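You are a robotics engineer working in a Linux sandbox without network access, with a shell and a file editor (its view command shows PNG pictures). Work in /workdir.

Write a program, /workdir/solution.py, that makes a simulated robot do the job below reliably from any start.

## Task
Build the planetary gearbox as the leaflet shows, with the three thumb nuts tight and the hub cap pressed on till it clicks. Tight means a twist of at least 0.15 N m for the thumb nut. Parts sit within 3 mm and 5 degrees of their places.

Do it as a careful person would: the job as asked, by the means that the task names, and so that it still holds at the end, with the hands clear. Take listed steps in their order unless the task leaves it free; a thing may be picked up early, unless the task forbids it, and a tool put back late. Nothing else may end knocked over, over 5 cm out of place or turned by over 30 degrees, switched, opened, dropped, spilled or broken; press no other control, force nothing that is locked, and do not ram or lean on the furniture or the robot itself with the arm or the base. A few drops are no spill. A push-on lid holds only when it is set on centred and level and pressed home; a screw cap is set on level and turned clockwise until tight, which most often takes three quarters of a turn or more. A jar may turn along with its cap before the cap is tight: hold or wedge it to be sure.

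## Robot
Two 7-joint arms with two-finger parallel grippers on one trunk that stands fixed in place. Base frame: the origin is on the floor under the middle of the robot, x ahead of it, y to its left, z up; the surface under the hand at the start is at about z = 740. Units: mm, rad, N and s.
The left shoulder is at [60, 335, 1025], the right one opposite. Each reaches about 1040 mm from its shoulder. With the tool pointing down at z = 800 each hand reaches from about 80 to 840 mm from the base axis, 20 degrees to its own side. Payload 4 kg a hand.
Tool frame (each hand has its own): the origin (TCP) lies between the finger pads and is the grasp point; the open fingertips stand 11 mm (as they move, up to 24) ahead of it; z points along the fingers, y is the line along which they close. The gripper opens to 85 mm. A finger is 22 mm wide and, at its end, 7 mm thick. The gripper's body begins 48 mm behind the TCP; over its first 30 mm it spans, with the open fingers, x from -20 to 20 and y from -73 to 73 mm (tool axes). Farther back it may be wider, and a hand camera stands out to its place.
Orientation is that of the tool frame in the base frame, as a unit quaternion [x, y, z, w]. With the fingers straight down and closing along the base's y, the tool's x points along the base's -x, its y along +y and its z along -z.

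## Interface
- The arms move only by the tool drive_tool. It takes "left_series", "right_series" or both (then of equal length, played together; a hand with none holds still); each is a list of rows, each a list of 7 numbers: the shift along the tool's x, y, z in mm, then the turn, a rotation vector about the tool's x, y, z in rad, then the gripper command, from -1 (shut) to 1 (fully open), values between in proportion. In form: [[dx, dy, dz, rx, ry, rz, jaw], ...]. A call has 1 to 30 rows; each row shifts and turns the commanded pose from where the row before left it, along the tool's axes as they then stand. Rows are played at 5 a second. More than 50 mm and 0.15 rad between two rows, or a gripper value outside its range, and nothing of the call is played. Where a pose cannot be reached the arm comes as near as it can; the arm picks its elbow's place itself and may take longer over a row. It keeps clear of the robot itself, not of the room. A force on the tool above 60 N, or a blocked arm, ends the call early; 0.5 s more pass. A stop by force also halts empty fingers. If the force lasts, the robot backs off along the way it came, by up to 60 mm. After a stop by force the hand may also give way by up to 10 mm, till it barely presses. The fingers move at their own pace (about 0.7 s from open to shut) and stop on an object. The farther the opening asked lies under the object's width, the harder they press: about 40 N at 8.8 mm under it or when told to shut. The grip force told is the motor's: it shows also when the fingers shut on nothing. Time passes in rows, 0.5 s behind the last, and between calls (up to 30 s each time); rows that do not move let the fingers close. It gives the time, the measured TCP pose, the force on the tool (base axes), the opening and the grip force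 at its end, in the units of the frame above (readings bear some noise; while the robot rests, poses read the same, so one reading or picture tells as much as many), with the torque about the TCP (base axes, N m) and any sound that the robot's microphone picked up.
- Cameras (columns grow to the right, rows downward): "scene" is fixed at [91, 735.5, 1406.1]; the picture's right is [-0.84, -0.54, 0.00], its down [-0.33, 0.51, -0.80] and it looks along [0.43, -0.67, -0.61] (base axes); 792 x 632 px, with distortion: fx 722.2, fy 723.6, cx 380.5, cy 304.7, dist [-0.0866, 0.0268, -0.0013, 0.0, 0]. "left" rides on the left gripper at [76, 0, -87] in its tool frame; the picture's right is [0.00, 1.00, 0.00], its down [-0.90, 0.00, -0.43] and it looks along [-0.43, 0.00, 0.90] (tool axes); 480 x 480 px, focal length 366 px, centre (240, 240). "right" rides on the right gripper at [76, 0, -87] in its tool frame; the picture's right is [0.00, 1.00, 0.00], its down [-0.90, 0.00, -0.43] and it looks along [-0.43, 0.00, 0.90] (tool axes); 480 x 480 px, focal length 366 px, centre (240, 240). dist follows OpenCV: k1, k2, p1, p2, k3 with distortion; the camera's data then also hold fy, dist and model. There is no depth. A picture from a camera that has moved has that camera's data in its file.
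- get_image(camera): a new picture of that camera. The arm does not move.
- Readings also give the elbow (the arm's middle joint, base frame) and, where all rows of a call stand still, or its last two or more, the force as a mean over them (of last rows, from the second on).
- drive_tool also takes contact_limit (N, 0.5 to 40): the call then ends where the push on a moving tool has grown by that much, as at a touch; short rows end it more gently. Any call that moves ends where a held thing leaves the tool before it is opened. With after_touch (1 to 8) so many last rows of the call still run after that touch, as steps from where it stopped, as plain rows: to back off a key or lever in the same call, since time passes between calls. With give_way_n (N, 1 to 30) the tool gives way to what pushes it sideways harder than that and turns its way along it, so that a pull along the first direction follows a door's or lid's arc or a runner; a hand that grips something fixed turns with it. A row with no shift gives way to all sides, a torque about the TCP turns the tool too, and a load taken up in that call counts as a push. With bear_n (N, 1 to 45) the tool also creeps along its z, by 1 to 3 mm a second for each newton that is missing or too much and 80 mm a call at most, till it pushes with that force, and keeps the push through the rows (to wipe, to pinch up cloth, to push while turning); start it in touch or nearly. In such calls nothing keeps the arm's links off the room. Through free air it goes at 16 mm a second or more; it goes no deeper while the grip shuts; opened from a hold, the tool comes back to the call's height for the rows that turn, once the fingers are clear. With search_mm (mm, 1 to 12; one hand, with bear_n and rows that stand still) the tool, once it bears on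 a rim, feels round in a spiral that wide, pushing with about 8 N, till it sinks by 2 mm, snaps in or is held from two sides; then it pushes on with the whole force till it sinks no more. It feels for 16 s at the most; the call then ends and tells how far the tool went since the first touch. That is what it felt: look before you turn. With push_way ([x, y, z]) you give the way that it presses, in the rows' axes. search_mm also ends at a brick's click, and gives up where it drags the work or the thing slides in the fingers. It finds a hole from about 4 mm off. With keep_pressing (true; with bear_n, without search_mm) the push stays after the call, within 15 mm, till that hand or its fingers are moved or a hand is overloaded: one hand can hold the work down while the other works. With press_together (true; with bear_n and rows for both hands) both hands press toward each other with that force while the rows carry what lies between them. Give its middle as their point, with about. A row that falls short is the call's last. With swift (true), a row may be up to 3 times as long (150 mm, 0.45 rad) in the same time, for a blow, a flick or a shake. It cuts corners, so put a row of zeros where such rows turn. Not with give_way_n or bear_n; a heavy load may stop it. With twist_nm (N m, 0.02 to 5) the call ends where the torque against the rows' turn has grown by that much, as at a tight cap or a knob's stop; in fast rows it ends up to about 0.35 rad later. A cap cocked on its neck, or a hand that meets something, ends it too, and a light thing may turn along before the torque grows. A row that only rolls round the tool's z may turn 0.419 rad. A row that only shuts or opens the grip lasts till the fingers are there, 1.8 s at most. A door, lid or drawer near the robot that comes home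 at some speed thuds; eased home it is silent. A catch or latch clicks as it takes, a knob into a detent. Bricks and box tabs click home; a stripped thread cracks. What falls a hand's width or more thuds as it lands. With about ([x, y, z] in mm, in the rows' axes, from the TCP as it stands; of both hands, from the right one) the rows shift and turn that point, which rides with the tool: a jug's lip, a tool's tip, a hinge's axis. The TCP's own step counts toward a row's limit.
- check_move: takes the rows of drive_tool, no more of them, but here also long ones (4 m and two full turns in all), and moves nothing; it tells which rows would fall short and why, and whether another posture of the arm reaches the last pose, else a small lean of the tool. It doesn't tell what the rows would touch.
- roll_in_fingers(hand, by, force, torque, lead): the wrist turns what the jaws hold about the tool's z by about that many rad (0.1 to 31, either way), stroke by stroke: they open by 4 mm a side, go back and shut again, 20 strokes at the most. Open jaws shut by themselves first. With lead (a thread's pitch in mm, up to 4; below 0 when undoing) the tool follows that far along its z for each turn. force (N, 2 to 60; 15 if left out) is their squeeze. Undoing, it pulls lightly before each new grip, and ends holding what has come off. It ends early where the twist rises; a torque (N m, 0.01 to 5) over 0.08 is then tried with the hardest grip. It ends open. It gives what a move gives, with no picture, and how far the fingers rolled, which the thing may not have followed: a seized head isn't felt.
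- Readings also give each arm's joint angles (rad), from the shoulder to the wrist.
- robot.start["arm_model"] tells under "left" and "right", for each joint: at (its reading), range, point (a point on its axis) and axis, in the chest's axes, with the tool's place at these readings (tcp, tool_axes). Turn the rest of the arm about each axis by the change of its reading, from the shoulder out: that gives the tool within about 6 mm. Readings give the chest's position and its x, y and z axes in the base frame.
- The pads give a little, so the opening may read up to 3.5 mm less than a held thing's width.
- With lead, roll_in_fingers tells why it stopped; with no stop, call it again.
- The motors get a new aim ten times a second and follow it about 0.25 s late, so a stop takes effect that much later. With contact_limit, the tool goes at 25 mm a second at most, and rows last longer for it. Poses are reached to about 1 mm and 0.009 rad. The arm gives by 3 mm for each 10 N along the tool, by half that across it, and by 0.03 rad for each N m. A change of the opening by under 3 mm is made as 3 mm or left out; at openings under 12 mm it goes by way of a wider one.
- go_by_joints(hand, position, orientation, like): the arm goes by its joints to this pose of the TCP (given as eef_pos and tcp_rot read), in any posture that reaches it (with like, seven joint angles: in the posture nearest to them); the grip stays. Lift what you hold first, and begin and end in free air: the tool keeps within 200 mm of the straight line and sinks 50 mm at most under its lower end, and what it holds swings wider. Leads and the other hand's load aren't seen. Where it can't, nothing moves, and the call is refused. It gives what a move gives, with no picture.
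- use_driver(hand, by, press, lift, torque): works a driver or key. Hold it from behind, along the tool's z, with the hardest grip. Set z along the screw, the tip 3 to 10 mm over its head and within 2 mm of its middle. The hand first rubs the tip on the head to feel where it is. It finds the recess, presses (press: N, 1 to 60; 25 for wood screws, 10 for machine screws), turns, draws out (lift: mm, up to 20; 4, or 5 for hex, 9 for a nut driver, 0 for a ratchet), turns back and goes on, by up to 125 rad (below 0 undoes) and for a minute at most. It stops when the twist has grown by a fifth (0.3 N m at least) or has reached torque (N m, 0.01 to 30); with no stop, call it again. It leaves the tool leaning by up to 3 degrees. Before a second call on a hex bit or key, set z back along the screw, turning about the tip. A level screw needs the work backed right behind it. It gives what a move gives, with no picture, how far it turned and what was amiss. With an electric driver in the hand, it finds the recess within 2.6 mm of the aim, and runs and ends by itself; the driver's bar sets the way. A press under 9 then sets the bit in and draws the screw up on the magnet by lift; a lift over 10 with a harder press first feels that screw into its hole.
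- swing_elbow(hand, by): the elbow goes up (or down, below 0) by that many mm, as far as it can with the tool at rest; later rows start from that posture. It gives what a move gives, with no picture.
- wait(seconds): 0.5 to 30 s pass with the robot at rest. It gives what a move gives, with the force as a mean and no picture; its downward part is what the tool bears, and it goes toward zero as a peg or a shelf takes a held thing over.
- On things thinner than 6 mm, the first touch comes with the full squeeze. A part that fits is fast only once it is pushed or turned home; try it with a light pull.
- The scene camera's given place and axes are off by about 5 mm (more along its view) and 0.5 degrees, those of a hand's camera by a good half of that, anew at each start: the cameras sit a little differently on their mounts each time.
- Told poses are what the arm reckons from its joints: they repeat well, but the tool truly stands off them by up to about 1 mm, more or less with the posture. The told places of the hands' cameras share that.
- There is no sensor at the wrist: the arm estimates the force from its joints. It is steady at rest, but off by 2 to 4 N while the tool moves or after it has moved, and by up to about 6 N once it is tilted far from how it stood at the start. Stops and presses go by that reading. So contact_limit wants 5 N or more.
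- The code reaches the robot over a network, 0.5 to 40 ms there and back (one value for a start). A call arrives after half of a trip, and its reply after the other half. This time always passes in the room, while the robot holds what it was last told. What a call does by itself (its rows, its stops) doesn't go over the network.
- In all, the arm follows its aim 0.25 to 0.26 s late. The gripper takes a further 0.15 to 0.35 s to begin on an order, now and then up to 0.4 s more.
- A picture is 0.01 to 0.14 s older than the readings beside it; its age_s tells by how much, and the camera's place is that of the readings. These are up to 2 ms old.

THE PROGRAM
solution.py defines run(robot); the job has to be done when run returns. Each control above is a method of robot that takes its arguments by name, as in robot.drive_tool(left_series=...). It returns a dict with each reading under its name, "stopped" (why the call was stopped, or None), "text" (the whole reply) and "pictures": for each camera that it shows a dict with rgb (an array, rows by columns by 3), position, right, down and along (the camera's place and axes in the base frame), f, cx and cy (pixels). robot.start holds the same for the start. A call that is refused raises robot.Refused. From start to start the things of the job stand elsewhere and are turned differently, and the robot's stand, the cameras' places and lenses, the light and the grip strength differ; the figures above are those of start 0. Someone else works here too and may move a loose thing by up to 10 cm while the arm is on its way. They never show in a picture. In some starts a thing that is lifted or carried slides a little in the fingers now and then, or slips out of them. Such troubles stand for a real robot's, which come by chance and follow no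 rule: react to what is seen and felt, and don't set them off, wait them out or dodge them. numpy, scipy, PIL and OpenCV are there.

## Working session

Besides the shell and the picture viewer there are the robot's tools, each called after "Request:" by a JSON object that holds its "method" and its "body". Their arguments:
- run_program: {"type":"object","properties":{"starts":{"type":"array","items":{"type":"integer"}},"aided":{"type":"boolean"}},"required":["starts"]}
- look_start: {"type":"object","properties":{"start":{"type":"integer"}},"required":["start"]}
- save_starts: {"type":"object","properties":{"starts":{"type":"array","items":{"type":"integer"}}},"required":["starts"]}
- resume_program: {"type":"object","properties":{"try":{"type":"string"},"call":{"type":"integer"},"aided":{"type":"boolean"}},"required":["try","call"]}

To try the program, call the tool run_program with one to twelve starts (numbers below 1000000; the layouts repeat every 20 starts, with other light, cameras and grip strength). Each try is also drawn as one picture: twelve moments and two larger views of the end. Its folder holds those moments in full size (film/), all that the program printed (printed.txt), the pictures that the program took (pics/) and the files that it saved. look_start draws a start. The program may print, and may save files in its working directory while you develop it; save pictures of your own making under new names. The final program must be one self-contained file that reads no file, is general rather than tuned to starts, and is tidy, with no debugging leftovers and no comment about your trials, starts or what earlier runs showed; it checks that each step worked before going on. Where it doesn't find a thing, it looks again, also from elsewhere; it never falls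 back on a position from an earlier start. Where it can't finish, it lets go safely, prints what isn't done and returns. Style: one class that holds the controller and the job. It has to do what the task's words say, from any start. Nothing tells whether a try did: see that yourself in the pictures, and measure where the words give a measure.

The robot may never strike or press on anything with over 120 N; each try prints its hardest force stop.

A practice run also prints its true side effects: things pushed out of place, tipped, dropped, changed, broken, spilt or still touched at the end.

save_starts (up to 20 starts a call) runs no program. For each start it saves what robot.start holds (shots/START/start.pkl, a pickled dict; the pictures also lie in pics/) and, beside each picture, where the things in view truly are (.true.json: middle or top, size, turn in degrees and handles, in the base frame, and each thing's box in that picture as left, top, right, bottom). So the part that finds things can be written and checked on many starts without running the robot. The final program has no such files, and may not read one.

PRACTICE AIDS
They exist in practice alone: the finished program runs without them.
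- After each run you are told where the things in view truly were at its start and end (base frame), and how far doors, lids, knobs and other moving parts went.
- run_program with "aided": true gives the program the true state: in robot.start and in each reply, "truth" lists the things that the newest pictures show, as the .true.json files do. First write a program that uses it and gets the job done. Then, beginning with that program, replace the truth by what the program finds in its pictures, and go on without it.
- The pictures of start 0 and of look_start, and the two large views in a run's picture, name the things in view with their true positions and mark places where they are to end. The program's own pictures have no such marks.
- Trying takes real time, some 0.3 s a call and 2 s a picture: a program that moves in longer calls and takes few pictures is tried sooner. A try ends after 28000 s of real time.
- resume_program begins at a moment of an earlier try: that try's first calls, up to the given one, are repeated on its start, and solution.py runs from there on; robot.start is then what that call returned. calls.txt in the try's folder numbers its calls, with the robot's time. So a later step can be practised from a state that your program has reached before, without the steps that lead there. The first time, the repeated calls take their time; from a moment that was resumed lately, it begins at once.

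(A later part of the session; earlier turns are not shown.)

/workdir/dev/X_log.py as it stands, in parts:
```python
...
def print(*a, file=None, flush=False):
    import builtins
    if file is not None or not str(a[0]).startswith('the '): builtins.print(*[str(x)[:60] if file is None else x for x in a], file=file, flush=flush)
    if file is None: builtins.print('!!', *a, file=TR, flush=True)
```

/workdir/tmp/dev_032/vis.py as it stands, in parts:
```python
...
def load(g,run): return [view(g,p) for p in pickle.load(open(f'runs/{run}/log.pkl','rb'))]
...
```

```bash
cd /workdir && cat > tmp/t50.py <<'EOF'
import pickle,sys,numpy as np
for run in sys.argv[1:]:
    L=pickle.load(open(f'runs/{run}/log.pkl','rb'))
    a=L['states']['f13'][0]; b=L['states'][14][0]
    out=[]
    for n,name,kw,o in L['calls']:
        if a-8<n<b and name=='drive_tool':
            h='left' if 'left_series' in kw else 'right'
            jaw=(kw[h+'_series'][-1][6]+1)*42.5
            if 20<jaw<24: out.append(f"{o[h+'_width']}/{o[h+'_grasp_force']}")
    print(run,' '.join(out))
EOF
python3 tmp/t50.py 033_start9 033_start6 033_start0 026_start9; grep -B1 run_down runs/033_start9/trace.txt runs/033_start6/trace.txt| cut -c1-300
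```

```text
033_start9 25.0/20.7 25.0/20.4 25.0/4.4 25.0/3.5 25.0/3.8 25.0/4.2 25.0/3.8 25.0/3.8 25.0/4.4 25.0/4.3 25.0/4.3 25.0/3.8 25.0/4.3 25.0/4.4 25.0/4.4 25.0/4.7 25.0/4.1 25.0/4.0 25.0/4.7 25.0/3.8 25.0/4.4 25.0/4.3 25.0/4.9 25.0/4.0
033_start6 24.8/22.8 24.8/22.7 24.8/17.0 24.8/17.9 24.8/17.4 24.8/17.2 24.8/18.4 24.8/17.7 24.8/17.2 24.8/17.4 24.8/17.9 24.8/17.4 24.8/17.9 24.8/17.3 24.8/17.8 24.8/17.9 24.8/17.6 24.8/17.5 24.8/18.1 24.8/18.2 24.8/17.8 24.8/17.7 24.8/17.6 24.8/17.3 24.8/18.0 24.8/17.4 24.8/17.7 24.8/17.3
033_start0 24.9/21.0 24.9/21.0 24.9/17.9 24.9/17.5 24.9/17.2 24.9/16.8 24.9/17.8 24.9/17.7 24.9/17.7 24.9/18.9 24.9/17.3 24.9/18.1 24.9/18.1 24.9/18.4 24.9/18.2 24.9/18.4 24.9/18.7 24.9/17.9 24.9/18.3 24.9/18.2 24.9/18.1 24.9/18.7 24.9/18.5 24.9/18.5 24.9/17.4 24.9/18.3 24.9/18.2 24.9/18.2
026_start9 25.0/20.9 25.0/20.4 25.0/3.7 25.0/3.4 25.0/3.5 25.0/3.9 25.0/3.8 25.0/4.1 25.0/3.9 25.0/4.3 25.0/3.8 25.0/4.1 25.0/4.6 25.0/3.6 25.0/4.3 25.0/3.9 25.0/4.1 25.0/4.5 25.0/3.9 25.0/4.3 25.0/3.5 25.0/3.7
runs/033_start9/trace.txt-     49.7/25.2 49.1/19.7 48.4/18.8 47.7/12.5 47.2/16.9 46.4/19.9 45.8/19.1 45.2/18.1 44.5/11.5 43.9/7.6 43.2/7.5 42.9/5.8
runs/033_start9/trace.txt:  run_down right force 4.0 plate moved [-1.23  0.68] -0.5
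--
runs/033_start9/trace.txt-     49.6/6.0 48.9/0.8 48.1/1.2 47.7/13.1 47.0/7.2 46.4/13.4 45.7/14.0 45.2/13.1 44.6/15.0 43.9/14.9 43.4/16.7
runs/033_start9/trace.txt:  run_down right force 3.5 plate moved [-1.17  0.63] -0.9
--
runs/033_start9/trace.txt-     49.6/29.6 48.9/1.8 48.3/9.7 48.0/24.3 47.5/26.6 46.8/7.7 46.3/11.0 45.8/16.8 45.0/25.0 44.6/0.8 43.9/4.1 43.1/4.7 43.1/4.3
runs/033_start9/trace.txt:  run_down left force 4.0 plate moved [0.93 2.1 ] -0.3
--
runs/033_start6/trace.txt-     49.3/13.8 49.0/0.2 48.1/17.3 47.4/1.8 46.9/19.3 46.2/5.4 45.5/21.5 44.7/5.8 44.1/23.0 43.4/6.7 43.0/22.7 42.8/12.1 42.8/9.6 42.8/8.7
runs/033_start6/trace.txt:  run_down right force 17.3 plate moved [ 0.25 -1.39] -1.4
--
runs/033_start6/trace.txt-     49.5/4.8 48.7/19.7 47.9/5.6 47.1/21.4 46.7/8.3 45.9/23.5 45.2/9.2 44.5/25.8 43.8/11.3 43.0/26.2 42.9/12.3 42.8/27.1 42.5/13.0 42.4/27.5 42.2/3.3 42.2/1.5 42.1/0.8
runs/033_start6/trace.txt:  run_down right force 17.3 plate moved [-0.75 -1.99] -0.3
--
runs/033_start6/trace.txt-     49.6/29.0 49.0/14.4 48.3/1.2 47.5/16.4 46.8/3.0 46.2/20.5 45.3/4.4 44.7/21.6 44.0/7.2 43.4/22.3 43.0/6.1 42.8/22.2 42.7/26.5 42.7/24.7
runs/033_start6/trace.txt:  run_down right force 17.7 plate moved [-0.83 -0.72] -0.9
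```

```bash
cd /workdir && cat dev/e_survey.py
```

```text
    # ------------------------------------------------------------------ finding things

    def mask(self, view, colour):
        """The pixels of one of the parts' colours, judged against the colour of the wood."""
        red, yellow = np.moveaxis(view.hue - self.wood[view.hand], 2, 0)
        found = {"orange": (red > 0.36) & (red > 0.65 * yellow),
                 "yellow": yellow - np.maximum(red, 0) > 0.36,
                 "teal": (red < -0.45) & (yellow > red + 0.3),
                 "blue": (yellow < -0.42) & (yellow <= red + 0.3)}
        coloured = np.any(list(found.values()), axis=0)
        found["grey"] = (red + yellow < -0.2) & ~coloured
        found["wood"] = ~(coloured | found["grey"])
        return found[colour].astype(np.uint8)

    def finger_mask(self, view, margin=2.0):
        mask = np.zeros(view.light.shape, np.uint8)
        for low, high in self.finger_boxes(view.width):
            corners = self.corners(np.array(low) - margin, np.array(high) + margin)
            for side in ((1, 1, 1), (1, -1, 1)):
                pixels = self.project(view, self.carry(view.tool, corners * side))
                cv2.fillConvexPoly(mask, cv2.convexHull(pixels.round().astype(np.int32)), 1)
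        return mask

    def off_table(self, view):
        """The pixels that show the floor, a wall or the leaflet."""
        camera = self.camera(view)
        pixels = np.dstack(np.meshgrid(*map(np.arange, view.light.shape[::-1])))
        ways = (pixels - view.centre) / view.focal @ camera[:3, :2].T + camera[:3, 2]
        cells = self.cells(camera[:3, 3] + ways * (camera[2, 3] - TABLE) / np.maximum(-ways[..., 2:], 0.01))
        return (~self.top_of_table | (self.ground > BOARD_TOP + 1))[cells].astype(np.uint8)

    @staticmethod
    def centre_of(mask):
        moments = cv2.moments(mask, True)
        return np.array([moments["m10"], moments["m01"]]) / max(moments["m00"], 1)

    def blobs(self, view, colour):
        """The patches of a colour that belong to loose things on the table."""
        hidden = self.finger_mask(view) | self.off_table(view)
        mask = self.mask(view, colour) & (1 - (hidden | self.gearbox_mask(view, colour)))
        return self.patches(view, colour, mask, hidden, 3)

    def patches(self, view, colour, mask, hidden, gaps):
        """The patches of a mask, closed over gaps of so many pixels: their place, area in mm², outline and looks."""
        mask = cv2.morphologyEx(mask, cv2.MORPH_CLOSE, np.ones((gaps, gaps), np.uint8))
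        mask = cv2.morphologyEx(mask, cv2.MORPH_OPEN, np.ones((3, 3), np.uint8))
        wood, level = self.mask(view, "wood"), BOARD_TOP + (25 if colour == "blue" else 7)
        cv2.rectangle(hidden, (0, 0), hidden.shape[::-1], 1, 3)
        found = []
        for outline in cv2.findContours(mask, cv2.RETR_EXTERNAL, cv2.CHAIN_APPROX_SIMPLE)[0]:
            filled = cv2.drawContours(np.zeros_like(mask), [outline], -1, 1, -1)
            if filled.sum() < 12:
                continue
            pixel = self.centre_of(filled)
            place, camera = self.on_level(view, pixel, level), self.camera(view)
            around = cv2.dilate(filled, np.ones((11, 11), np.uint8)) > filled
            light = view.light[filled > 0] / np.median(view.light[around])
            found.append(SimpleNamespace(
                colour=colour, place=place, pixel=pixel, filled=filled,
                area=filled.sum() * ((place - camera[:3, 3]) @ camera[:3, 2] / view.focal) ** 2,
                whole=not hidden[around].any(), on_wood=wood[around].mean(),
                bright=np.percentile(light, 80), dark=(light < 0.55).mean()))
        return found

    def gearbox_mask(self, view, colour="grey"):
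        """The pixels where the plate and the parts on it may show this colour."""
        mask = np.zeros(view.light.shape, np.uint8)
        for name, pose in self.gearbox():
            if colour in ("grey", SHAPES[name].colour):
                mask |= self.outline_of(name, pose, view, mask.shape)
        return cv2.dilate(mask, np.ones((7, 7), np.uint8))

    def gearbox(self):
        """The plate and the parts on it, with their poses."""
        return [] if self.plate is None else [(name, self.plate @ pose) for name, pose in [("plate", np.eye(4))] + self.built]

    def wood_map(self, views):
        """Maps of the table: the share of the views of each cell that show wood there, and whether any shows it."""
        places = self.cell_places(TABLE + 7)
        shown, seen = np.zeros((2, *MAP_SIZE), np.float32)
        for view in views:
            grid = self.project(view, places).astype(np.float32)
            clear = 1 - self.finger_mask(view, 5)
            seen += cv2.remap(clear, grid, None, cv2.INTER_NEAREST)
            shown += cv2.remap(self.mask(view, "wood") & clear & (view.light > 50), grid, None, cv2.INTER_NEAREST)
        return shown / np.maximum(seen, 1), np.minimum(seen, 1)

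    def from_above(self, hand, x, ys):
        """Pictures of this hand's half of the table, from which it also learns the colour of the wood."""
        views = [self.look_at(hand, (x, SIDE[hand] * y, 1065), (0, 0, 0)) for y in ys]
        self.wood[hand] = np.median(np.vstack([v.hue[(v.light > 50) & (v.hue.sum(2) > 0.15)] for v in views]), axis=0)
        return views

    def overview(self, hand, ahead=0.0):
        y = SIDE[hand] * self.plate[1, 3]
        return self.from_above(hand, np.clip(self.plate[0, 3] - 70 + ahead, 330, 590), (y - 60, y + 100, y + 260, y + 400))

    def survey(self, views):
        """Notes anew what lies on the half of the table that these views show."""
        self.sightings = [s for s in self.sightings if s.hand != views[0].hand] + self.note_sightings(views)
        self.chart_clutter(views, views[2].tool[:3, 3], np.array([330, 380]))

    def note_sightings(self, views):
        """Lists the patches that may be parts, each from the view that shows it best."""
        found = []
        for view in views:
            for colour in TALLEST:
                for blob in self.blobs(view, colour):
                    if blob.on_wood > 0.4 or self.from_plate(blob.place) < 15:
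                        slant = np.linalg.norm(blob.place[:2] - self.camera(view)[:2, 3])
                        found.append((slant + 1000 * (not blob.whole), len(found), blob))
        kept = []
        for _, _, blob in sorted(found):
            if all(other.colour != blob.colour or np.linalg.norm(other.place - blob.place) > 5 + 0.55 * other.area ** 0.5
                   for other in kept):
                blob.filled, blob.hand, blob.not_a = None, views[0].hand, set()
                kept.append(blob)
        return kept

    def find_plate(self):
        """Looks for the plate from above, as a square with wood all round it, and notes its rough pose."""
        radius = np.hypot(*np.mgrid[-62:63, -62:63]) * MAP_CELL
        inside, outside = radius < 76, (radius > 110) & (radius < 124)
        for x, y in ((500, 0), (420, 120), (590, 120)):
            views = self.from_above("right", x, (y,)) + self.from_above("left", x, (y,))
            wood, seen = self.wood_map(views)
            score = cv2.filter2D(seen - wood, -1, inside / inside.sum()) + cv2.filter2D(wood, -1, 1.5 * outside / outside.sum())
            middle = np.array(np.unravel_index(score.argmax(), MAP_SIZE)) * MAP_CELL + MAP_CORNER
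            view = min(views, key=lambda v: np.linalg.norm(self.project(v, np.r_[middle, TABLE]) - v.centre + (0, 70)))
            fit = max((self.fit("plate", self.pose((*middle, TABLE), (0, 0, angle)), [view], (9, 9, 3, 0.005, 0.005, 0.15),
                                (9, 6, 4, 3, 2, 1.5, 1, 1)) for angle in np.radians(np.arange(0, 90, 10))), key=lambda f: f.support)
            fit = self.plate_in(self.look_at(self.nearer_hand(fit.pose[:3, 3] + 150 * UP), fit.pose[:3, 3], (-10, 0, 170)), fit.pose)
            if fit.support > SEEN + 0.05:
                self.plate = self.pose((*fit.pose[:2, 3], TABLE), (0, 0, self.yaw(fit.pose)))
                return
        raise Unfinished("the plate was not found")

    def find_board(self, side, views):
        """A parts board, first by the pattern of its pegs and then by its edges."""
        spots = np.array([b.place[:2] for b in self.sightings if b.area < 3000])
        pegs = np.array(FIXTURES[side], float)
        guesses = []
        for angle in np.radians(np.arange(0, 360, 2.5)):
            turned = pegs @ self.spin(angle)[:2, :2].T
            middles = (spots[:, None] - turned).reshape(-1, 2)
            gaps = np.linalg.norm((middles[:, None] + turned)[:, :, None] - spots, axis=3).min(2)
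            votes = np.exp(-0.5 * (gaps / 6) ** 2).sum(1)
            guesses.append((-votes.max(), angle, *middles[votes.argmax()]))
        fits = [self.fit("board", self.pose((x, y, TABLE), (0, 0, angle)), views, (6, 6, 0.1, 1e-4, 1e-4, 0.04),
                         (5, 4, 3, 2, 2, 1.5)) for _, angle, x, y in sorted(guesses)[:6]]
        return max(fits, key=lambda f: f.support)

    def plate_in(self, view, guess):
        """The plate's pose in one close view, trying each way that its pins may point."""
        guess = self.fit("plate", guess, [view], (7, 7, 6, 0.008, 0.008, 0.05), (12, 9, 6, 4, 3, 2)).pose
        fits = [self.fit("plate", pose, [view], (3, 3, 3, 0.01, 0.01, 0.02), (2, 1.5, 1, 1, 1),
                         [(name, pose @ at) for name, at in self.built])
                for pose in (guess @ self.spin(k * np.pi / 2) for k in range(4))]
        return max(fits, key=lambda f: f.support)

    def solve_mount(self, hand, views, fits):
        """Works out how the camera sits on its hand, and where the plate is, from its views."""
        marks = np.array([(*p, 8) for p in SCREWS] + [(*p, 30) for p in PINS])
        seen = [self.project(view, self.carry(fit.pose, marks)) for view, fit in zip(views, fits)]
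        first = self.pose((*fits[0].pose[:2, 3], TABLE), (0, 0, self.yaw(fits[0].pose)))

        def unpack(x):
            self.mount[hand] = self.nominal_mount @ self.pose(x[:3], x[3:6] / 100)
            return first @ self.pose(x[6:9], x[9:] / 100)

        def misses(x):
            points = self.carry(unpack(x), marks)
            pixels = np.concatenate([(self.project(view, points) - target).ravel() for view, target in zip(views, seen)])
            return np.r_[pixels / 0.5, x / (3, 3, 3, 0.5, 0.5, 0.5, 50, 50, 0.2, 0.15, 0.15, 50)]

        return unpack(least_squares(misses, np.zeros(12)).x)

    def calibrate(self, hand):
        middle, side = self.plate[:3, 3], SIDE[hand]
        views, fits = [], []
        for turn, offset in ((-1.2, (-30, 0, 180)), (-1.2, (5, 0, 95)), (0, (5, 0, 95)), (1.4, (5, 0, 95))):
            view = self.look_at(hand, middle, offset, side * turn)
            fit = self.plate_in(view, fits[-1].pose if fits else self.plate)
            if fit.support > 0.4:
                views.append(view)
                fits.append(fit)
        if len(views) < 3:
            raise Unfinished("the plate could not be measured")
        self.plate = self.solve_mount(hand, views, fits)
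        return views

    def outline_of(self, name, pose, view, shape, corner=(0, 0)):
        """The pixels that a part covers, in a window of that shape with that corner."""
        mask = np.zeros(shape, np.uint8)
        for hull in self.models[name].hulls:
            pixels = self.project(view, self.carry(pose, hull)) - corner
            cv2.fillConvexPoly(mask, cv2.convexHull((pixels * 8).astype(np.int32)), 1, cv2.LINE_8, 3)
        return mask

    def meet(self, views, pixels):
        """The point nearest to the rays through one pixel of each view."""
        rays = [self.ray(view, pixel) for view, pixel in zip(views, pixels)]
        across = [np.eye(3) - np.outer(way, way) for _, way in rays]
        return np.linalg.solve(sum(across), sum(a @ eye for a, (eye, _) in zip(across, rays)))

    def attitudes(self, name):
        """Rotations that cover the ways in which a part may lie, the level ones first."""
        tilts = [0] if name in TWO_FACED else [0, 180]
        tilts += range(18, 55 if name == "ring" else 91 if name in TWO_FACED else 163, 18)
        return [self.pose(turn=np.radians(tilt) * np.array([np.cos(a), np.sin(a), 0]))
                for tilt in tilts
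                for a in np.linspace(0, 2 * np.pi, max(1, round(18 * np.sin(np.radians(tilt)))), endpoint=False)]

    @staticmethod
    def turns(name):
        """Turns about a part's axis, of which one is near enough to any for a fit."""
        fold = SHAPES[name].fold
        return np.linspace(0, 2 * np.pi / max(fold, 1), {0: 1, 3: 12, 6: 6}.get(fold, 3), endpoint=False)

    def middle_of(self, name, pose):
        return self.carry(pose, self.models[name].middle)

    def other_face(self, name, pose):
        """The pose of a two-faced part with its other face taken for its foot."""
        return pose @ self.pose((0, 0, self.models[name].height), (0, np.pi, 0))

    def jolt(self, pose, middle, shift, turn):
        """The pose after a random shift and a random turn about this middle, of about these sizes."""
        return self.pose(self.random.normal(middle, shift), self.random.normal(0, turn, 3)) @ self.pose(-middle) @ pose

    def recognise(self, name, views, blobs, others=()):
        """The part that shows as these patches in two views, however it lies among the others, or None."""
        model = self.models[name]
        middle = self.meet(views, [blob.pixel for blob in blobs])
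        windows = []
        for view, blob in zip(views, blobs):
            x, y, w, h = cv2.boundingRect(blob.filled)
            windows.append((view, np.pad(blob.filled[y:y + h, x:x + w], 25), np.array([x - 25, y - 25])))

        def outlines(pose):
            return [(self.outline_of(name, pose, view, patch.shape, corner), patch, corner)
                    for view, patch, corner in windows]

        def overlap(pose):
            both, either = np.sum([((a & b).sum(), (a | b).sum()) for a, b, _ in outlines(pose)], axis=0)
            return both / either

        def centred(attitude):
            pose = self.pose(middle) @ attitude @ self.pose(-model.middle)
            pixels = [self.centre_of(outline) + corner for outline, _, corner in outlines(pose)]
            return self.pose(middle - self.meet(views, pixels)) @ pose

        def merit(fit):
            return (fit.support - 0.2) * fit.count ** 0.5 * (0.5 + overlap(fit.pose))

        def refit(pose, lean, reaches):
            return self.fit(name, pose, views, (4, 4, 4, lean, lean, 0.2), reaches, others)

        def best_fits(poses, lean):
            rough = [refit(pose @ self.spin(turn), lean, (4, 3, 2, 1.5)) for pose in poses for turn in self.turns(name)]
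            return sorted((refit(fit.pose, lean, (2, 1.5, 1, 1, 1, 1)) for fit in sorted(rough, key=merit)[-8:]), key=merit)

        poses = [centred(attitude) for attitude in self.attitudes(name)]
        level = [pose for pose in poses if abs(pose[2, 2]) > 0.999]
        leaning = sorted((pose for pose in poses if abs(pose[2, 2]) < 0.999), key=overlap, reverse=True)
        best = best_fits(level + [self.pose((*middle[:2], z)) for z in (TABLE, BOARD_TOP)], 1e-3)[-1]
        plain = best.support > PLAIN and best.pose[2, 2] > 0 and overlap(best.pose) > 0.68
        free = best_fits([best.pose] + leaning[:6 if plain else None], 0.2)
        for k in range(0 if plain else 120):
            start = free[-1 - k % (6 if k < 80 else 1)].pose
            jolted = self.jolt(start, self.middle_of(name, start), 1.5 + model.radius / 25, 0.2)
            free = sorted(free + [refit(jolted, 0.2, (7, 5, 3, 2, 1.5, 1, 1, 1))], key=merit)
        if abs(free[-1].pose[2, 2]) < np.cos(LEVEL) and merit(free[-1]) > 1.05 * merit(best):
            best = free[-1]
        alike = name in ("bearing", "spacer", "cap") and not others
        if best.support < SEEN + 0.08 * alike or overlap(best.pose) < (0.3 if others else 0.5):
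            return None
        pose = self.other_face(name, best.pose) if name in TWO_FACED and best.pose[2, 2] < 0 else best.pose
        for z in (TABLE, BOARD_TOP, PEG_SHOULDER):
            if self.tilt(pose) < 0.01 and abs(pose[2, 3] - z) < 2 and self.from_plate(pose[:3, 3]) > 0:
                pose = self.fit(name, self.lifted(pose, z - pose[2, 3]), views, (1, 1, 0.3, 1e-3, 1e-3, 0.1), (1.5, 1, 1)).pose
        return Part(name, pose, best.support, views[0].hand)

    def may_be(self, name, blob):
        """Whether a patch has the colour and the size of this part."""
        least, _, most = AREAS[name]
        return blob.colour == SHAPES[name].colour and least * blob.whole < blob.area < most

    def inspect(self, name, place, within=30.0):
        """Looks closely at a place from two sides. Returns the part if it is there."""
        hand = self.nearer_hand(place + 110 * UP)
        offsets = ((30, -35, 170), (-25, 35, 170)) if name == "ring" else ((55, -30, 95), (0, 35, 95))
        views, blobs = [], []
        for offset in offsets:
            views.append(self.look_at(hand, place, offset))
            found = [b for b in self.blobs(views[-1], SHAPES[name].colour) if self.may_be(name, b)]
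            blobs.append(min(found, key=lambda b: self.beside(b.place, place), default=None))
            if blobs[-1] is None or self.beside(blobs[-1].place, place) > within:
                return None
        part = self.recognise(name, views, blobs)
        if part:
            self.chart_clutter(views, place, 90, part)
        return part

    def gearbox_views(self, name):
        """Two pictures of the gearbox with room for this part round it, each with the plate's pose in it."""
        views, radius = [], self.models[name].radius
        offset = (10 - 0.6 * radius, 0, 110 + 1.4 * radius)
        for turn in (0.9, -0.9):
            middle = self.carry(self.plate, (0, 0, 15))
            views.append(self.look_at(self.nearer_hand(middle + 125 * UP), middle, offset, turn))
            self.track_plate(views[-1])
            views[-1].plate = self.plate
        return views

    def changed(self, before, view):
        """The pixels in which the gearbox now looks different."""
        def looks(v):
            return np.dstack([np.log(v.light + 20) / 0.16, v.hue / 0.25])

        def marks(v):
            return self.project(v, self.carry(v.plate, [(x, y, 20) for x, y in SCREWS])).astype(np.float32)

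        new, slack = looks(view), np.ones((3, 3), np.uint8)
        old = cv2.warpPerspective(looks(before), cv2.getPerspectiveTransform(marks(before), marks(view)),
                                  view.light.shape[::-1], borderMode=cv2.BORDER_REPLICATE)
        new -= np.median(new - old, axis=(0, 1))
        return np.maximum(new - cv2.dilate(old, slack), cv2.erode(old, slack) - new).max(2) > 1

    def find_fallen(self, name, earlier):
        """Returns the part if it has come to lie on the gearbox since the earlier pictures of it."""
        views, blobs, colour = [], [], SHAPES[name].colour
        for before in earlier:
            self.reach(before.hand, self.plate @ np.linalg.inv(before.plate) @ before.tool, opening=85)
            view = self.look(before.hand)
            self.track_plate(view)
            view.plate, hidden = self.plate, self.finger_mask(view, 4)
            mask = self.changed(before, view) & self.mask(view, colour) & (1 - hidden)
            found = [b for b in self.patches(view, colour, mask, hidden, 7) if self.from_plate(b.place) < 30]
            views.append(view)
            blobs.append(max(found, key=lambda b: b.area, default=None))
            if not found or blobs[-1].area < 0.3 * AREAS[name][0]:
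                return None
        part = self.recognise(name, views, blobs, self.gearbox())
        if part and all(np.linalg.norm((part.pose - pose)[:3, 3]) > 4 for _, pose in self.gearbox()):
            self.chart_clutter(views, part.pose[:3, 3], 90, part)
            return part
        return None

    def locate(self, name):
        """Finds a loose part of this kind, and looks over the table again where it is not as noted."""
        def doubt(blob):
            unlike = {"spacer": blob.bright < 0.9, "cap": blob.bright < 0.9, "bearing": blob.dark < 0.1}.get(name, 0)
            return abs(np.log(blob.area / AREAS[name][1])) + unlike + 0.7 * (not blob.whole) + 0.7 * (blob.hand != first)

        first = "left" if name in ("bearing", "sun", "planet", "spacer") else "right"
        rounds = [(None, 0, 1.2), (first, 0, 1.5), (OTHER[first], 0, 9)]
        for hand, ahead, most_doubt in rounds + [(hand, ahead, 9) for ahead in (-110, 90) for hand in (first, OTHER[first])]:
            if hand:
                self.survey(self.overview(hand, ahead))
            for blob in sorted((b for b in self.sightings if self.may_be(name, b) and doubt(b) < most_doubt), key=doubt):
                if name not in blob.not_a:
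                    part = self.inspect(name, blob.place)
                    near = [b for b in self.sightings if b.colour == blob.colour and np.linalg.norm(b.place - blob.place) < 15]
                    for other in near:
                        other.not_a |= set(SHAPES) if part else {name}
                    if part:
                        return part
        raise Unfinished(f"no {name} was found")
```

```bash
cd /workdir && cat tmp/sv.py; cat dev/vis.py; python3 tmp/sv.py 480 3 033_start27:47 033_start27:48 033_start27:59 033_start27:70 033_start27:147 033_start27:25
```

```text
"""sv.py size cols run:i[:u,v,half] ...  show logged views (crops)"""
__import__('sys').path.insert(0,'/workdir/dev')
from vis import *
import sys
size,cols=int(sys.argv[1]),int(sys.argv[2]); L={}; ims=[]; run=None
for a in sys.argv[3:]:
    p=a.split(':')
    if not p[0].isdigit(): run=p.pop(0)
    if run not in L: L[run]=pickle.load(open(f'runs/{run}/log.pkl','rb'))['log']
    im=cv2.imdecode(L[run][int(p[0])]['rgb'],1); u,v,h=map(float,p[1].split(',')) if len(p)>1 else (240,240,240)
    s=size/2/h; ims.append(label(cv2.warpAffine(im,np.array([[s,0,size/2-s*u],[0,s,size/2-s*v]]),(size,size),flags=cv2.INTER_CUBIC),f'{run[4:]} v{p[0]}'))
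show(ims,cols,os.environ.get("O","tmp/a.png"))
import sys,pickle,numpy as np,cv2,glob
np.set_printoptions(suppress=True,linewidth=200,precision=2)
import os; os.chdir('/workdir')
src=''.join(open(f).read() for f in ['dev/a_head.py','dev/a_const.py']+sorted(glob.glob('dev/[b-y]_*.py')))
open('tmp/built.py','w').write(src); sys.path.insert(0,'/workdir/tmp')
from built import *
import built
G=GearboxBuilder
def blank():
    g=G.__new__(G); g.models={n:G.model(s) for n,s in SHAPES.items()}
    g.nominal=G.pose(CAMERA_PLACE,Rotation.from_matrix(CAMERA_AXES).as_matrix()); g.mount={h:g.nominal.copy() for h in ('left','right')}; g.wood={}; g.random=np.random.default_rng(0); g.nominal_mount=g.nominal; g.built=[]; g.plate=None; g.held=None; g.boards=[]; g.ground=np.full(MAP_SIZE,TABLE,np.float32); g.clutter=g.ground.copy(); g.table_ends=dict.fromkeys(SIDE,np.inf); g.top_of_table=np.ones(MAP_SIZE,bool)
    return g
def view(g,p):
    R=Rotation.from_matrix(np.array([p['right'],p['down'],p['along']]).T).as_matrix()@g.nominal[:3,:3].T
    v=g.make_view(p['hand'],p,G.pose(p['tcp'][0],R),p['width']); v.rgb=p['rgb']; v.tag=p['tag']; return v
def load(g,run): return [view(g,p) for p in pickle.load(open(f'runs/{run}/log.pkl','rb'))]
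def draw(g,v,items,size=400,half=None,others=(),dots=True):
    n,P=items[0]; m=g.models[n]; c=g.project(v,g.carry(P,m.middle))
    if half is None:
        half=np.abs(g.project(v,g.carry(P,np.vstack(m.hulls)))-c).max()*1.25
    s=size/2/half; A=np.array([[s,0,size/2-s*c[0]],[0,s,size/2-s*c[1]]])
    im=cv2.warpAffine(v.rgb,A,(size,size),flags=cv2.INTER_CUBIC)
    for n,P in items if dots else []:
        pts,w=g.visible_edges(g.models[n],P,v,others)
        for q in g.project(v,g.carry(P,pts)):
            q=A@[q[0],q[1],1]; cv2.circle(im,(int(round(q[0]*8)),int(round(q[1]*8))),6,(255,0,255),-1,cv2.LINE_AA,3)
    return im
def label(im,t):
    cv2.putText(im,t,(2,12),0,.42,(0,0,0),3); cv2.putText(im,t,(2,12),0,.42,(255,255,255),1); return im
def show(ims,cols,out='tmp/a.png'):
    ims=list(ims)
    while len(ims)%cols: ims.append(ims[0]*0)
    cv2.imwrite(out,np.vstack([np.hstack(ims[i:i+cols]) for i in range(0,len(ims),cols)])[:,:,::-1])
def refine(g,name,data,slack=(3,3,3,.05,.05,.1),fix=(),iters=4,reach=1.2):
    """data: list of (views,pose). prints dr,dz per rim (joint least squares)."""
    m=g.models[name]; sh=m.shape
    rims=[Rim(z,o,s.x,s.y) for s in sh.solids for o in (s.outer,) for z,k in ((s.foot,'f'),(s.top,'t')) if o and k in s.edges]+list(sh.rims)
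    keys=[]; ids=[]
    for r in rims:
        k=(round(r.z,2),round(float(np.linalg.norm(g.polygon(r.outline),axis=1).max()),2))
        if k not in keys: keys.append(k)
        ids+=[keys.index(k)]*len(g.along_outline(r.outline,sh.gap)[0])
    ids=np.array(ids); K=len(keys); base=m.points.copy(); nrm=np.c_[m.ways[:,1],-m.ways[:,0],0*m.ways[:,0]]; x=np.zeros(2*K)
    vis=[]
    for views,P in data:
        vv=[]
        for v in views:
            pts,_=g.visible_edges(m,P,v,()); S=set(map(tuple,pts)); vv.append(np.array([tuple(p) in S for p in base]))
        vis.append(vv)
    poses=[P for _,P in data]
    for it in range(iters):
        H=np.eye(2*K)/1.0**2; b=-x/1.0**2; sup=np.zeros(K); cnt=np.zeros(K); sol=[]
        for k,c in fix: H[2*k+c,2*k+c]+=1e6
        pts=base+nrm*x[2*ids,None]+np.outer(x[2*ids+1],UP)
        for (views,_),P,vv in zip(data,poses,vis):
            A=[];B=[];e=[];w=[]
            for v,s in zip(views,vv):
                if not s.any(): continue
                W=g.carry(P,pts[s]); cam=g.camera(v); px,ac,miss,wt=g.match_edges(v,W,m.ways[s]@P[:3,:3].T,reach)
                pull=np.c_[ac,-((px-v.centre)*ac).sum(1)/v.focal]@cam[:3,:3].T*(v.focal/((W-cam[:3,3])@cam[:3,2]))[:,None]
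                A.append(np.c_[pull,np.cross(W-P[:3,3],pull)]); Bi=np.zeros((len(W),2*K)); i=np.arange(len(W))
                Bi[i,2*ids[s]]=(pull*(nrm[s]@P[:3,:3].T)).sum(1); Bi[i,2*ids[s]+1]=pull@P[:3,2]; B.append(Bi); e.append(miss); w.append(wt)
                np.add.at(sup,ids[s],wt); np.add.at(cnt,ids[s],1)
            A,B,e,w=np.vstack(A),np.vstack(B),np.concatenate(e),np.concatenate(w)
            Hi=np.linalg.inv(A.T*w@A+np.diag(1/np.square(slack))); AB=A.T*w@B
            H+=B.T*w@B-AB.T@Hi@AB; b+=B.T*w@e-AB.T@Hi@(A.T*w@e); sol.append((Hi,A.T*w@e,AB))
        dx=np.linalg.solve(H,b); x+=dx
        for i,(Hi,ae,AB) in enumerate(sol):
            c=Hi@(ae-AB@dx); o=poses[i][:3,3]; poses[i]=g.pose(o+c[:3],c[3:])@g.pose(-o)@poses[i]
    print(name)
    for k,key in enumerate(keys): print(f'  {k}: z {key[0]} -> {key[0]+x[2*k+1]:.2f}   r {key[1]} -> {key[1]+x[2*k]:.2f}   support {sup[k]/max(cnt[k],1):.2f} n {int(cnt[k])}')
    return poses
def load2(run):
    d=pickle.load(open(f'runs/{run}/log.pkl','rb')); g=blank(); g.mount=d['mount']; g.wood=d['wood']; g.plate=d['plate']; g.boards=d['boards']; g.built=[]; g.d=d
    class Lazy:
        tags=[p['tag'] for p in d['log']]
        def __len__(s): return len(d['log'])
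        def __getitem__(s,i):
            if isinstance(i,slice): return [s[k] for k in range(*i.indices(len(s)))]
            p=dict(d['log'][i]); p['rgb']=cv2.imdecode(p['rgb'],1); v=g.make_view(p['hand'],p,p['tool'],p['width']); v.rgb=p['rgb']; v.tag=p['tag']; v.t=p['t']; return v
    return g,Lazy()
```

View /workdir/tmp/a.png

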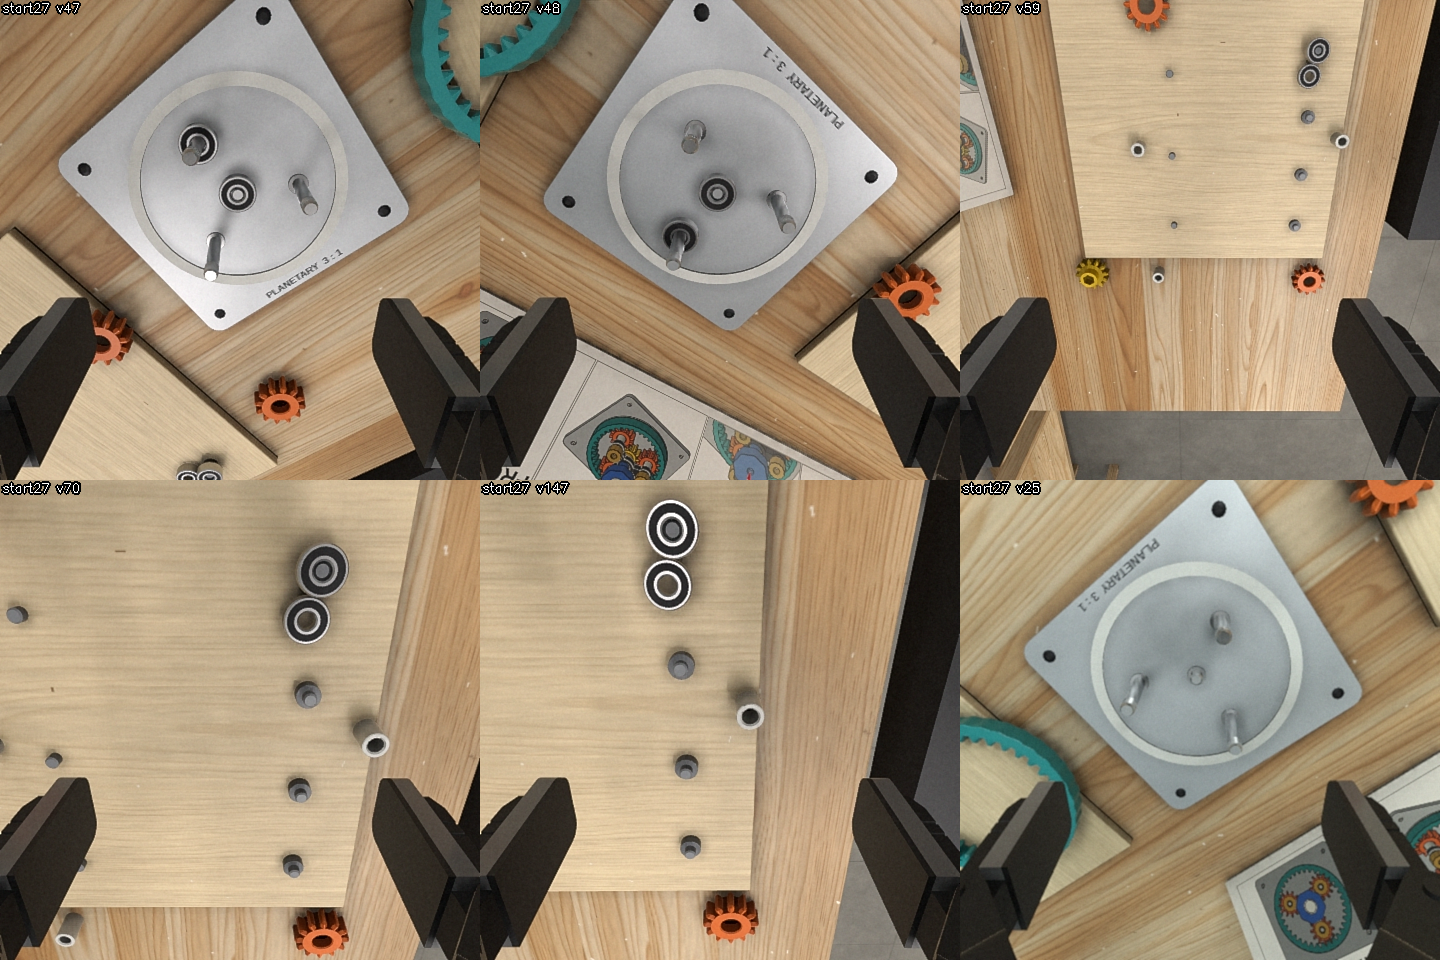

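```bash
cd /workdir && head -22 runs/033_start27/trace.txt | cut -c1-200; python3 - <<'EOF'
import pickle
L=pickle.load(open('/workdir/runs/033_start27/log.pkl','rb'))['log']
for i,p in enumerate(L[:48]): print(i,p['hand'],p['tag'][2:],round(p['t']),p['tool'][:3,3].round())
EOF
```

```text
  find_plate v2 [487.65  79.52 740.  ] r[ -0.   -0.  -91.8]
  survey left v18 41
  survey right v18 40
== 0 call 49 t62 real 55
bearing
  inspect v22 [303. 321. 756.] [304.79 319.92 755.03] tilt 0 s0.84
  plan left SHIFT cost 10.3/2.7 open 35 turn [10.  9. 83.] in tool [ 9.73  0.   25.55] to [330.  40. 740.] r[ -0.  -0. -90.] turn [12. -0.  0.] 2s
  pick v23 True w 21.6 grip 28.1
    #66 t91 drive_tool {} pos[309.1 237.4 832.2] F[ 3.9 -0.1  1.1] w10.4 stop=stopped in row 5 (left hand): the held thing left the tool; the commanded pose is now the measured one
!! the bearing is not in the fingers
  review v24 ABSENT [ 0.1  -0.07  3.6 ] tilt 0.3 s0.16 []
  fallen v25 None 4s
  inspect v26 [309. 237. 749.] None
  inspect v27 [303. 260. 756.] None
  inspect v29 [303. 441. 756.] [304.66 439.83 754.73] tilt 0 s0.81
  plan left seats cost 8.7/8.6 open 35 turn [ 0.  0. -3.] in tool [-0.   -0.   25.62] 
  pick v30 True w 22.0 grip 27.6
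  held v31 shift [-0.23 -0.07 -0.15] turn [ 0.  -0.2  1.1] s0.87 
  lower gap 0.1 [ 0.39 -0.  ] [ 0.18 -0.36] turn [-1. -0. 29.]
  held v32 shift [ 0.06  0.01 -0.1 ] turn [ 0.  -0.1  0.7] s0.83 
  review v33 SEATED [0.16 0.2  0.86] tilt 0.5 s0.79 []
== 1 call 100 t135 real 111
0 right ('from_above', 'find_plate') 14 [ 500.   -0. 1065.]
1 left ('from_above', 'find_plate') 19 [ 501.    0. 1065.]
2 left ('find_plate', 'find_plate') 21 [488.  71. 918.]
3 left ('calibrate', 'look_round') 24 [460.  69. 920.]
4 left ('calibrate', 'look_round') 26 [492.  81. 835.]
5 left ('calibrate', 'look_round') 29 [488.  85. 835.]
6 left ('calibrate', 'look_round') 32 [483.  81. 835.]
7 left ('from_above', 'overview') 35 [ 418.   25. 1066.]
8 left ('from_above', 'overview') 36 [ 416.  185. 1065.]
9 left ('from_above', 'overview') 38 [ 416.  346. 1065.]
10 left ('from_above', 'overview') 40 [ 415.  486. 1064.]
11 right ('calibrate', 'look_round') 45 [459.  96. 921.]
12 right ('calibrate', 'look_round') 47 [492.  83. 836.]
13 right ('calibrate', 'look_round') 50 [486.  80. 836.]
14 right ('calibrate', 'look_round') 52 [482.  84. 836.]
15 right ('from_above', 'overview') 56 [ 416.  145. 1065.]
16 right ('from_above', 'overview') 58 [ 416.  -15. 1065.]
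17 right ('from_above', 'overview') 59 [ 416. -175. 1066.]
18 right ('from_above', 'overview') 62 [ 416. -315. 1065.]
19 right ('gearbox_views', 'install') 69 [489.  82. 880.]
20 right ('gearbox_views', 'install') 72 [484.  82. 880.]
21 left ('inspect', 'inspect') 77 [280. 375. 854.]
22 left ('inspect', 'inspect') 78 [338. 320. 851.]
23 left ('pick', 'bring') 83 [307. 319. 818.]
24 left ('view_seat', 'review') 95 [495.  79. 845.]
25 right ('find_fallen', 'install') 101 [490.  83. 879.]
26 left ('inspect', 'inspect') 106 [286. 289. 847.]
27 left ('inspect', 'inspect') 107 [280. 312. 854.]
28 left ('inspect', 'inspect') 109 [274. 495. 850.]
29 left ('inspect', 'inspect') 111 [338. 440. 850.]
30 left ('pick', 'bring') 114 [305. 439. 816.]
31 left ('insert', 'bring') 123 [486.  83. 829.]
32 left ('insert', 'bring') 130 [486.  85. 775.]
33 left ('view_seat', 'review') 135 [491.  76. 845.]
34 left ('gearbox_views', 'install') 136 [483.  88. 881.]
35 left ('gearbox_views', 'install') 140 [488.  88. 880.]
36 left ('inspect', 'inspect') 144 [273. 435. 850.]
37 left ('inspect', 'inspect') 146 [339. 379. 850.]
38 left ('pick', 'bring') 151 [307. 381. 817.]
39 left ('view_seat', 'review') 169 [520.  74. 845.]
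40 left ('find_fallen', 'install') 172 [483.  88. 882.]
41 left ('inspect', 'inspect') 174 [300.  96. 839.]
42 left ('inspect', 'inspect') 175 [366.  41. 838.]
43 left ('pick', 'bring') 178 [330.  42. 802.]
44 left ('insert', 'bring') 185 [521.  84. 830.]
45 left ('insert', 'bring') 191 [521.  84. 776.]
46 left ('view_seat', 'review') 196 [531.  80. 845.]
47 left ('gearbox_views', 'install') 197 [483.  87. 881.]
```

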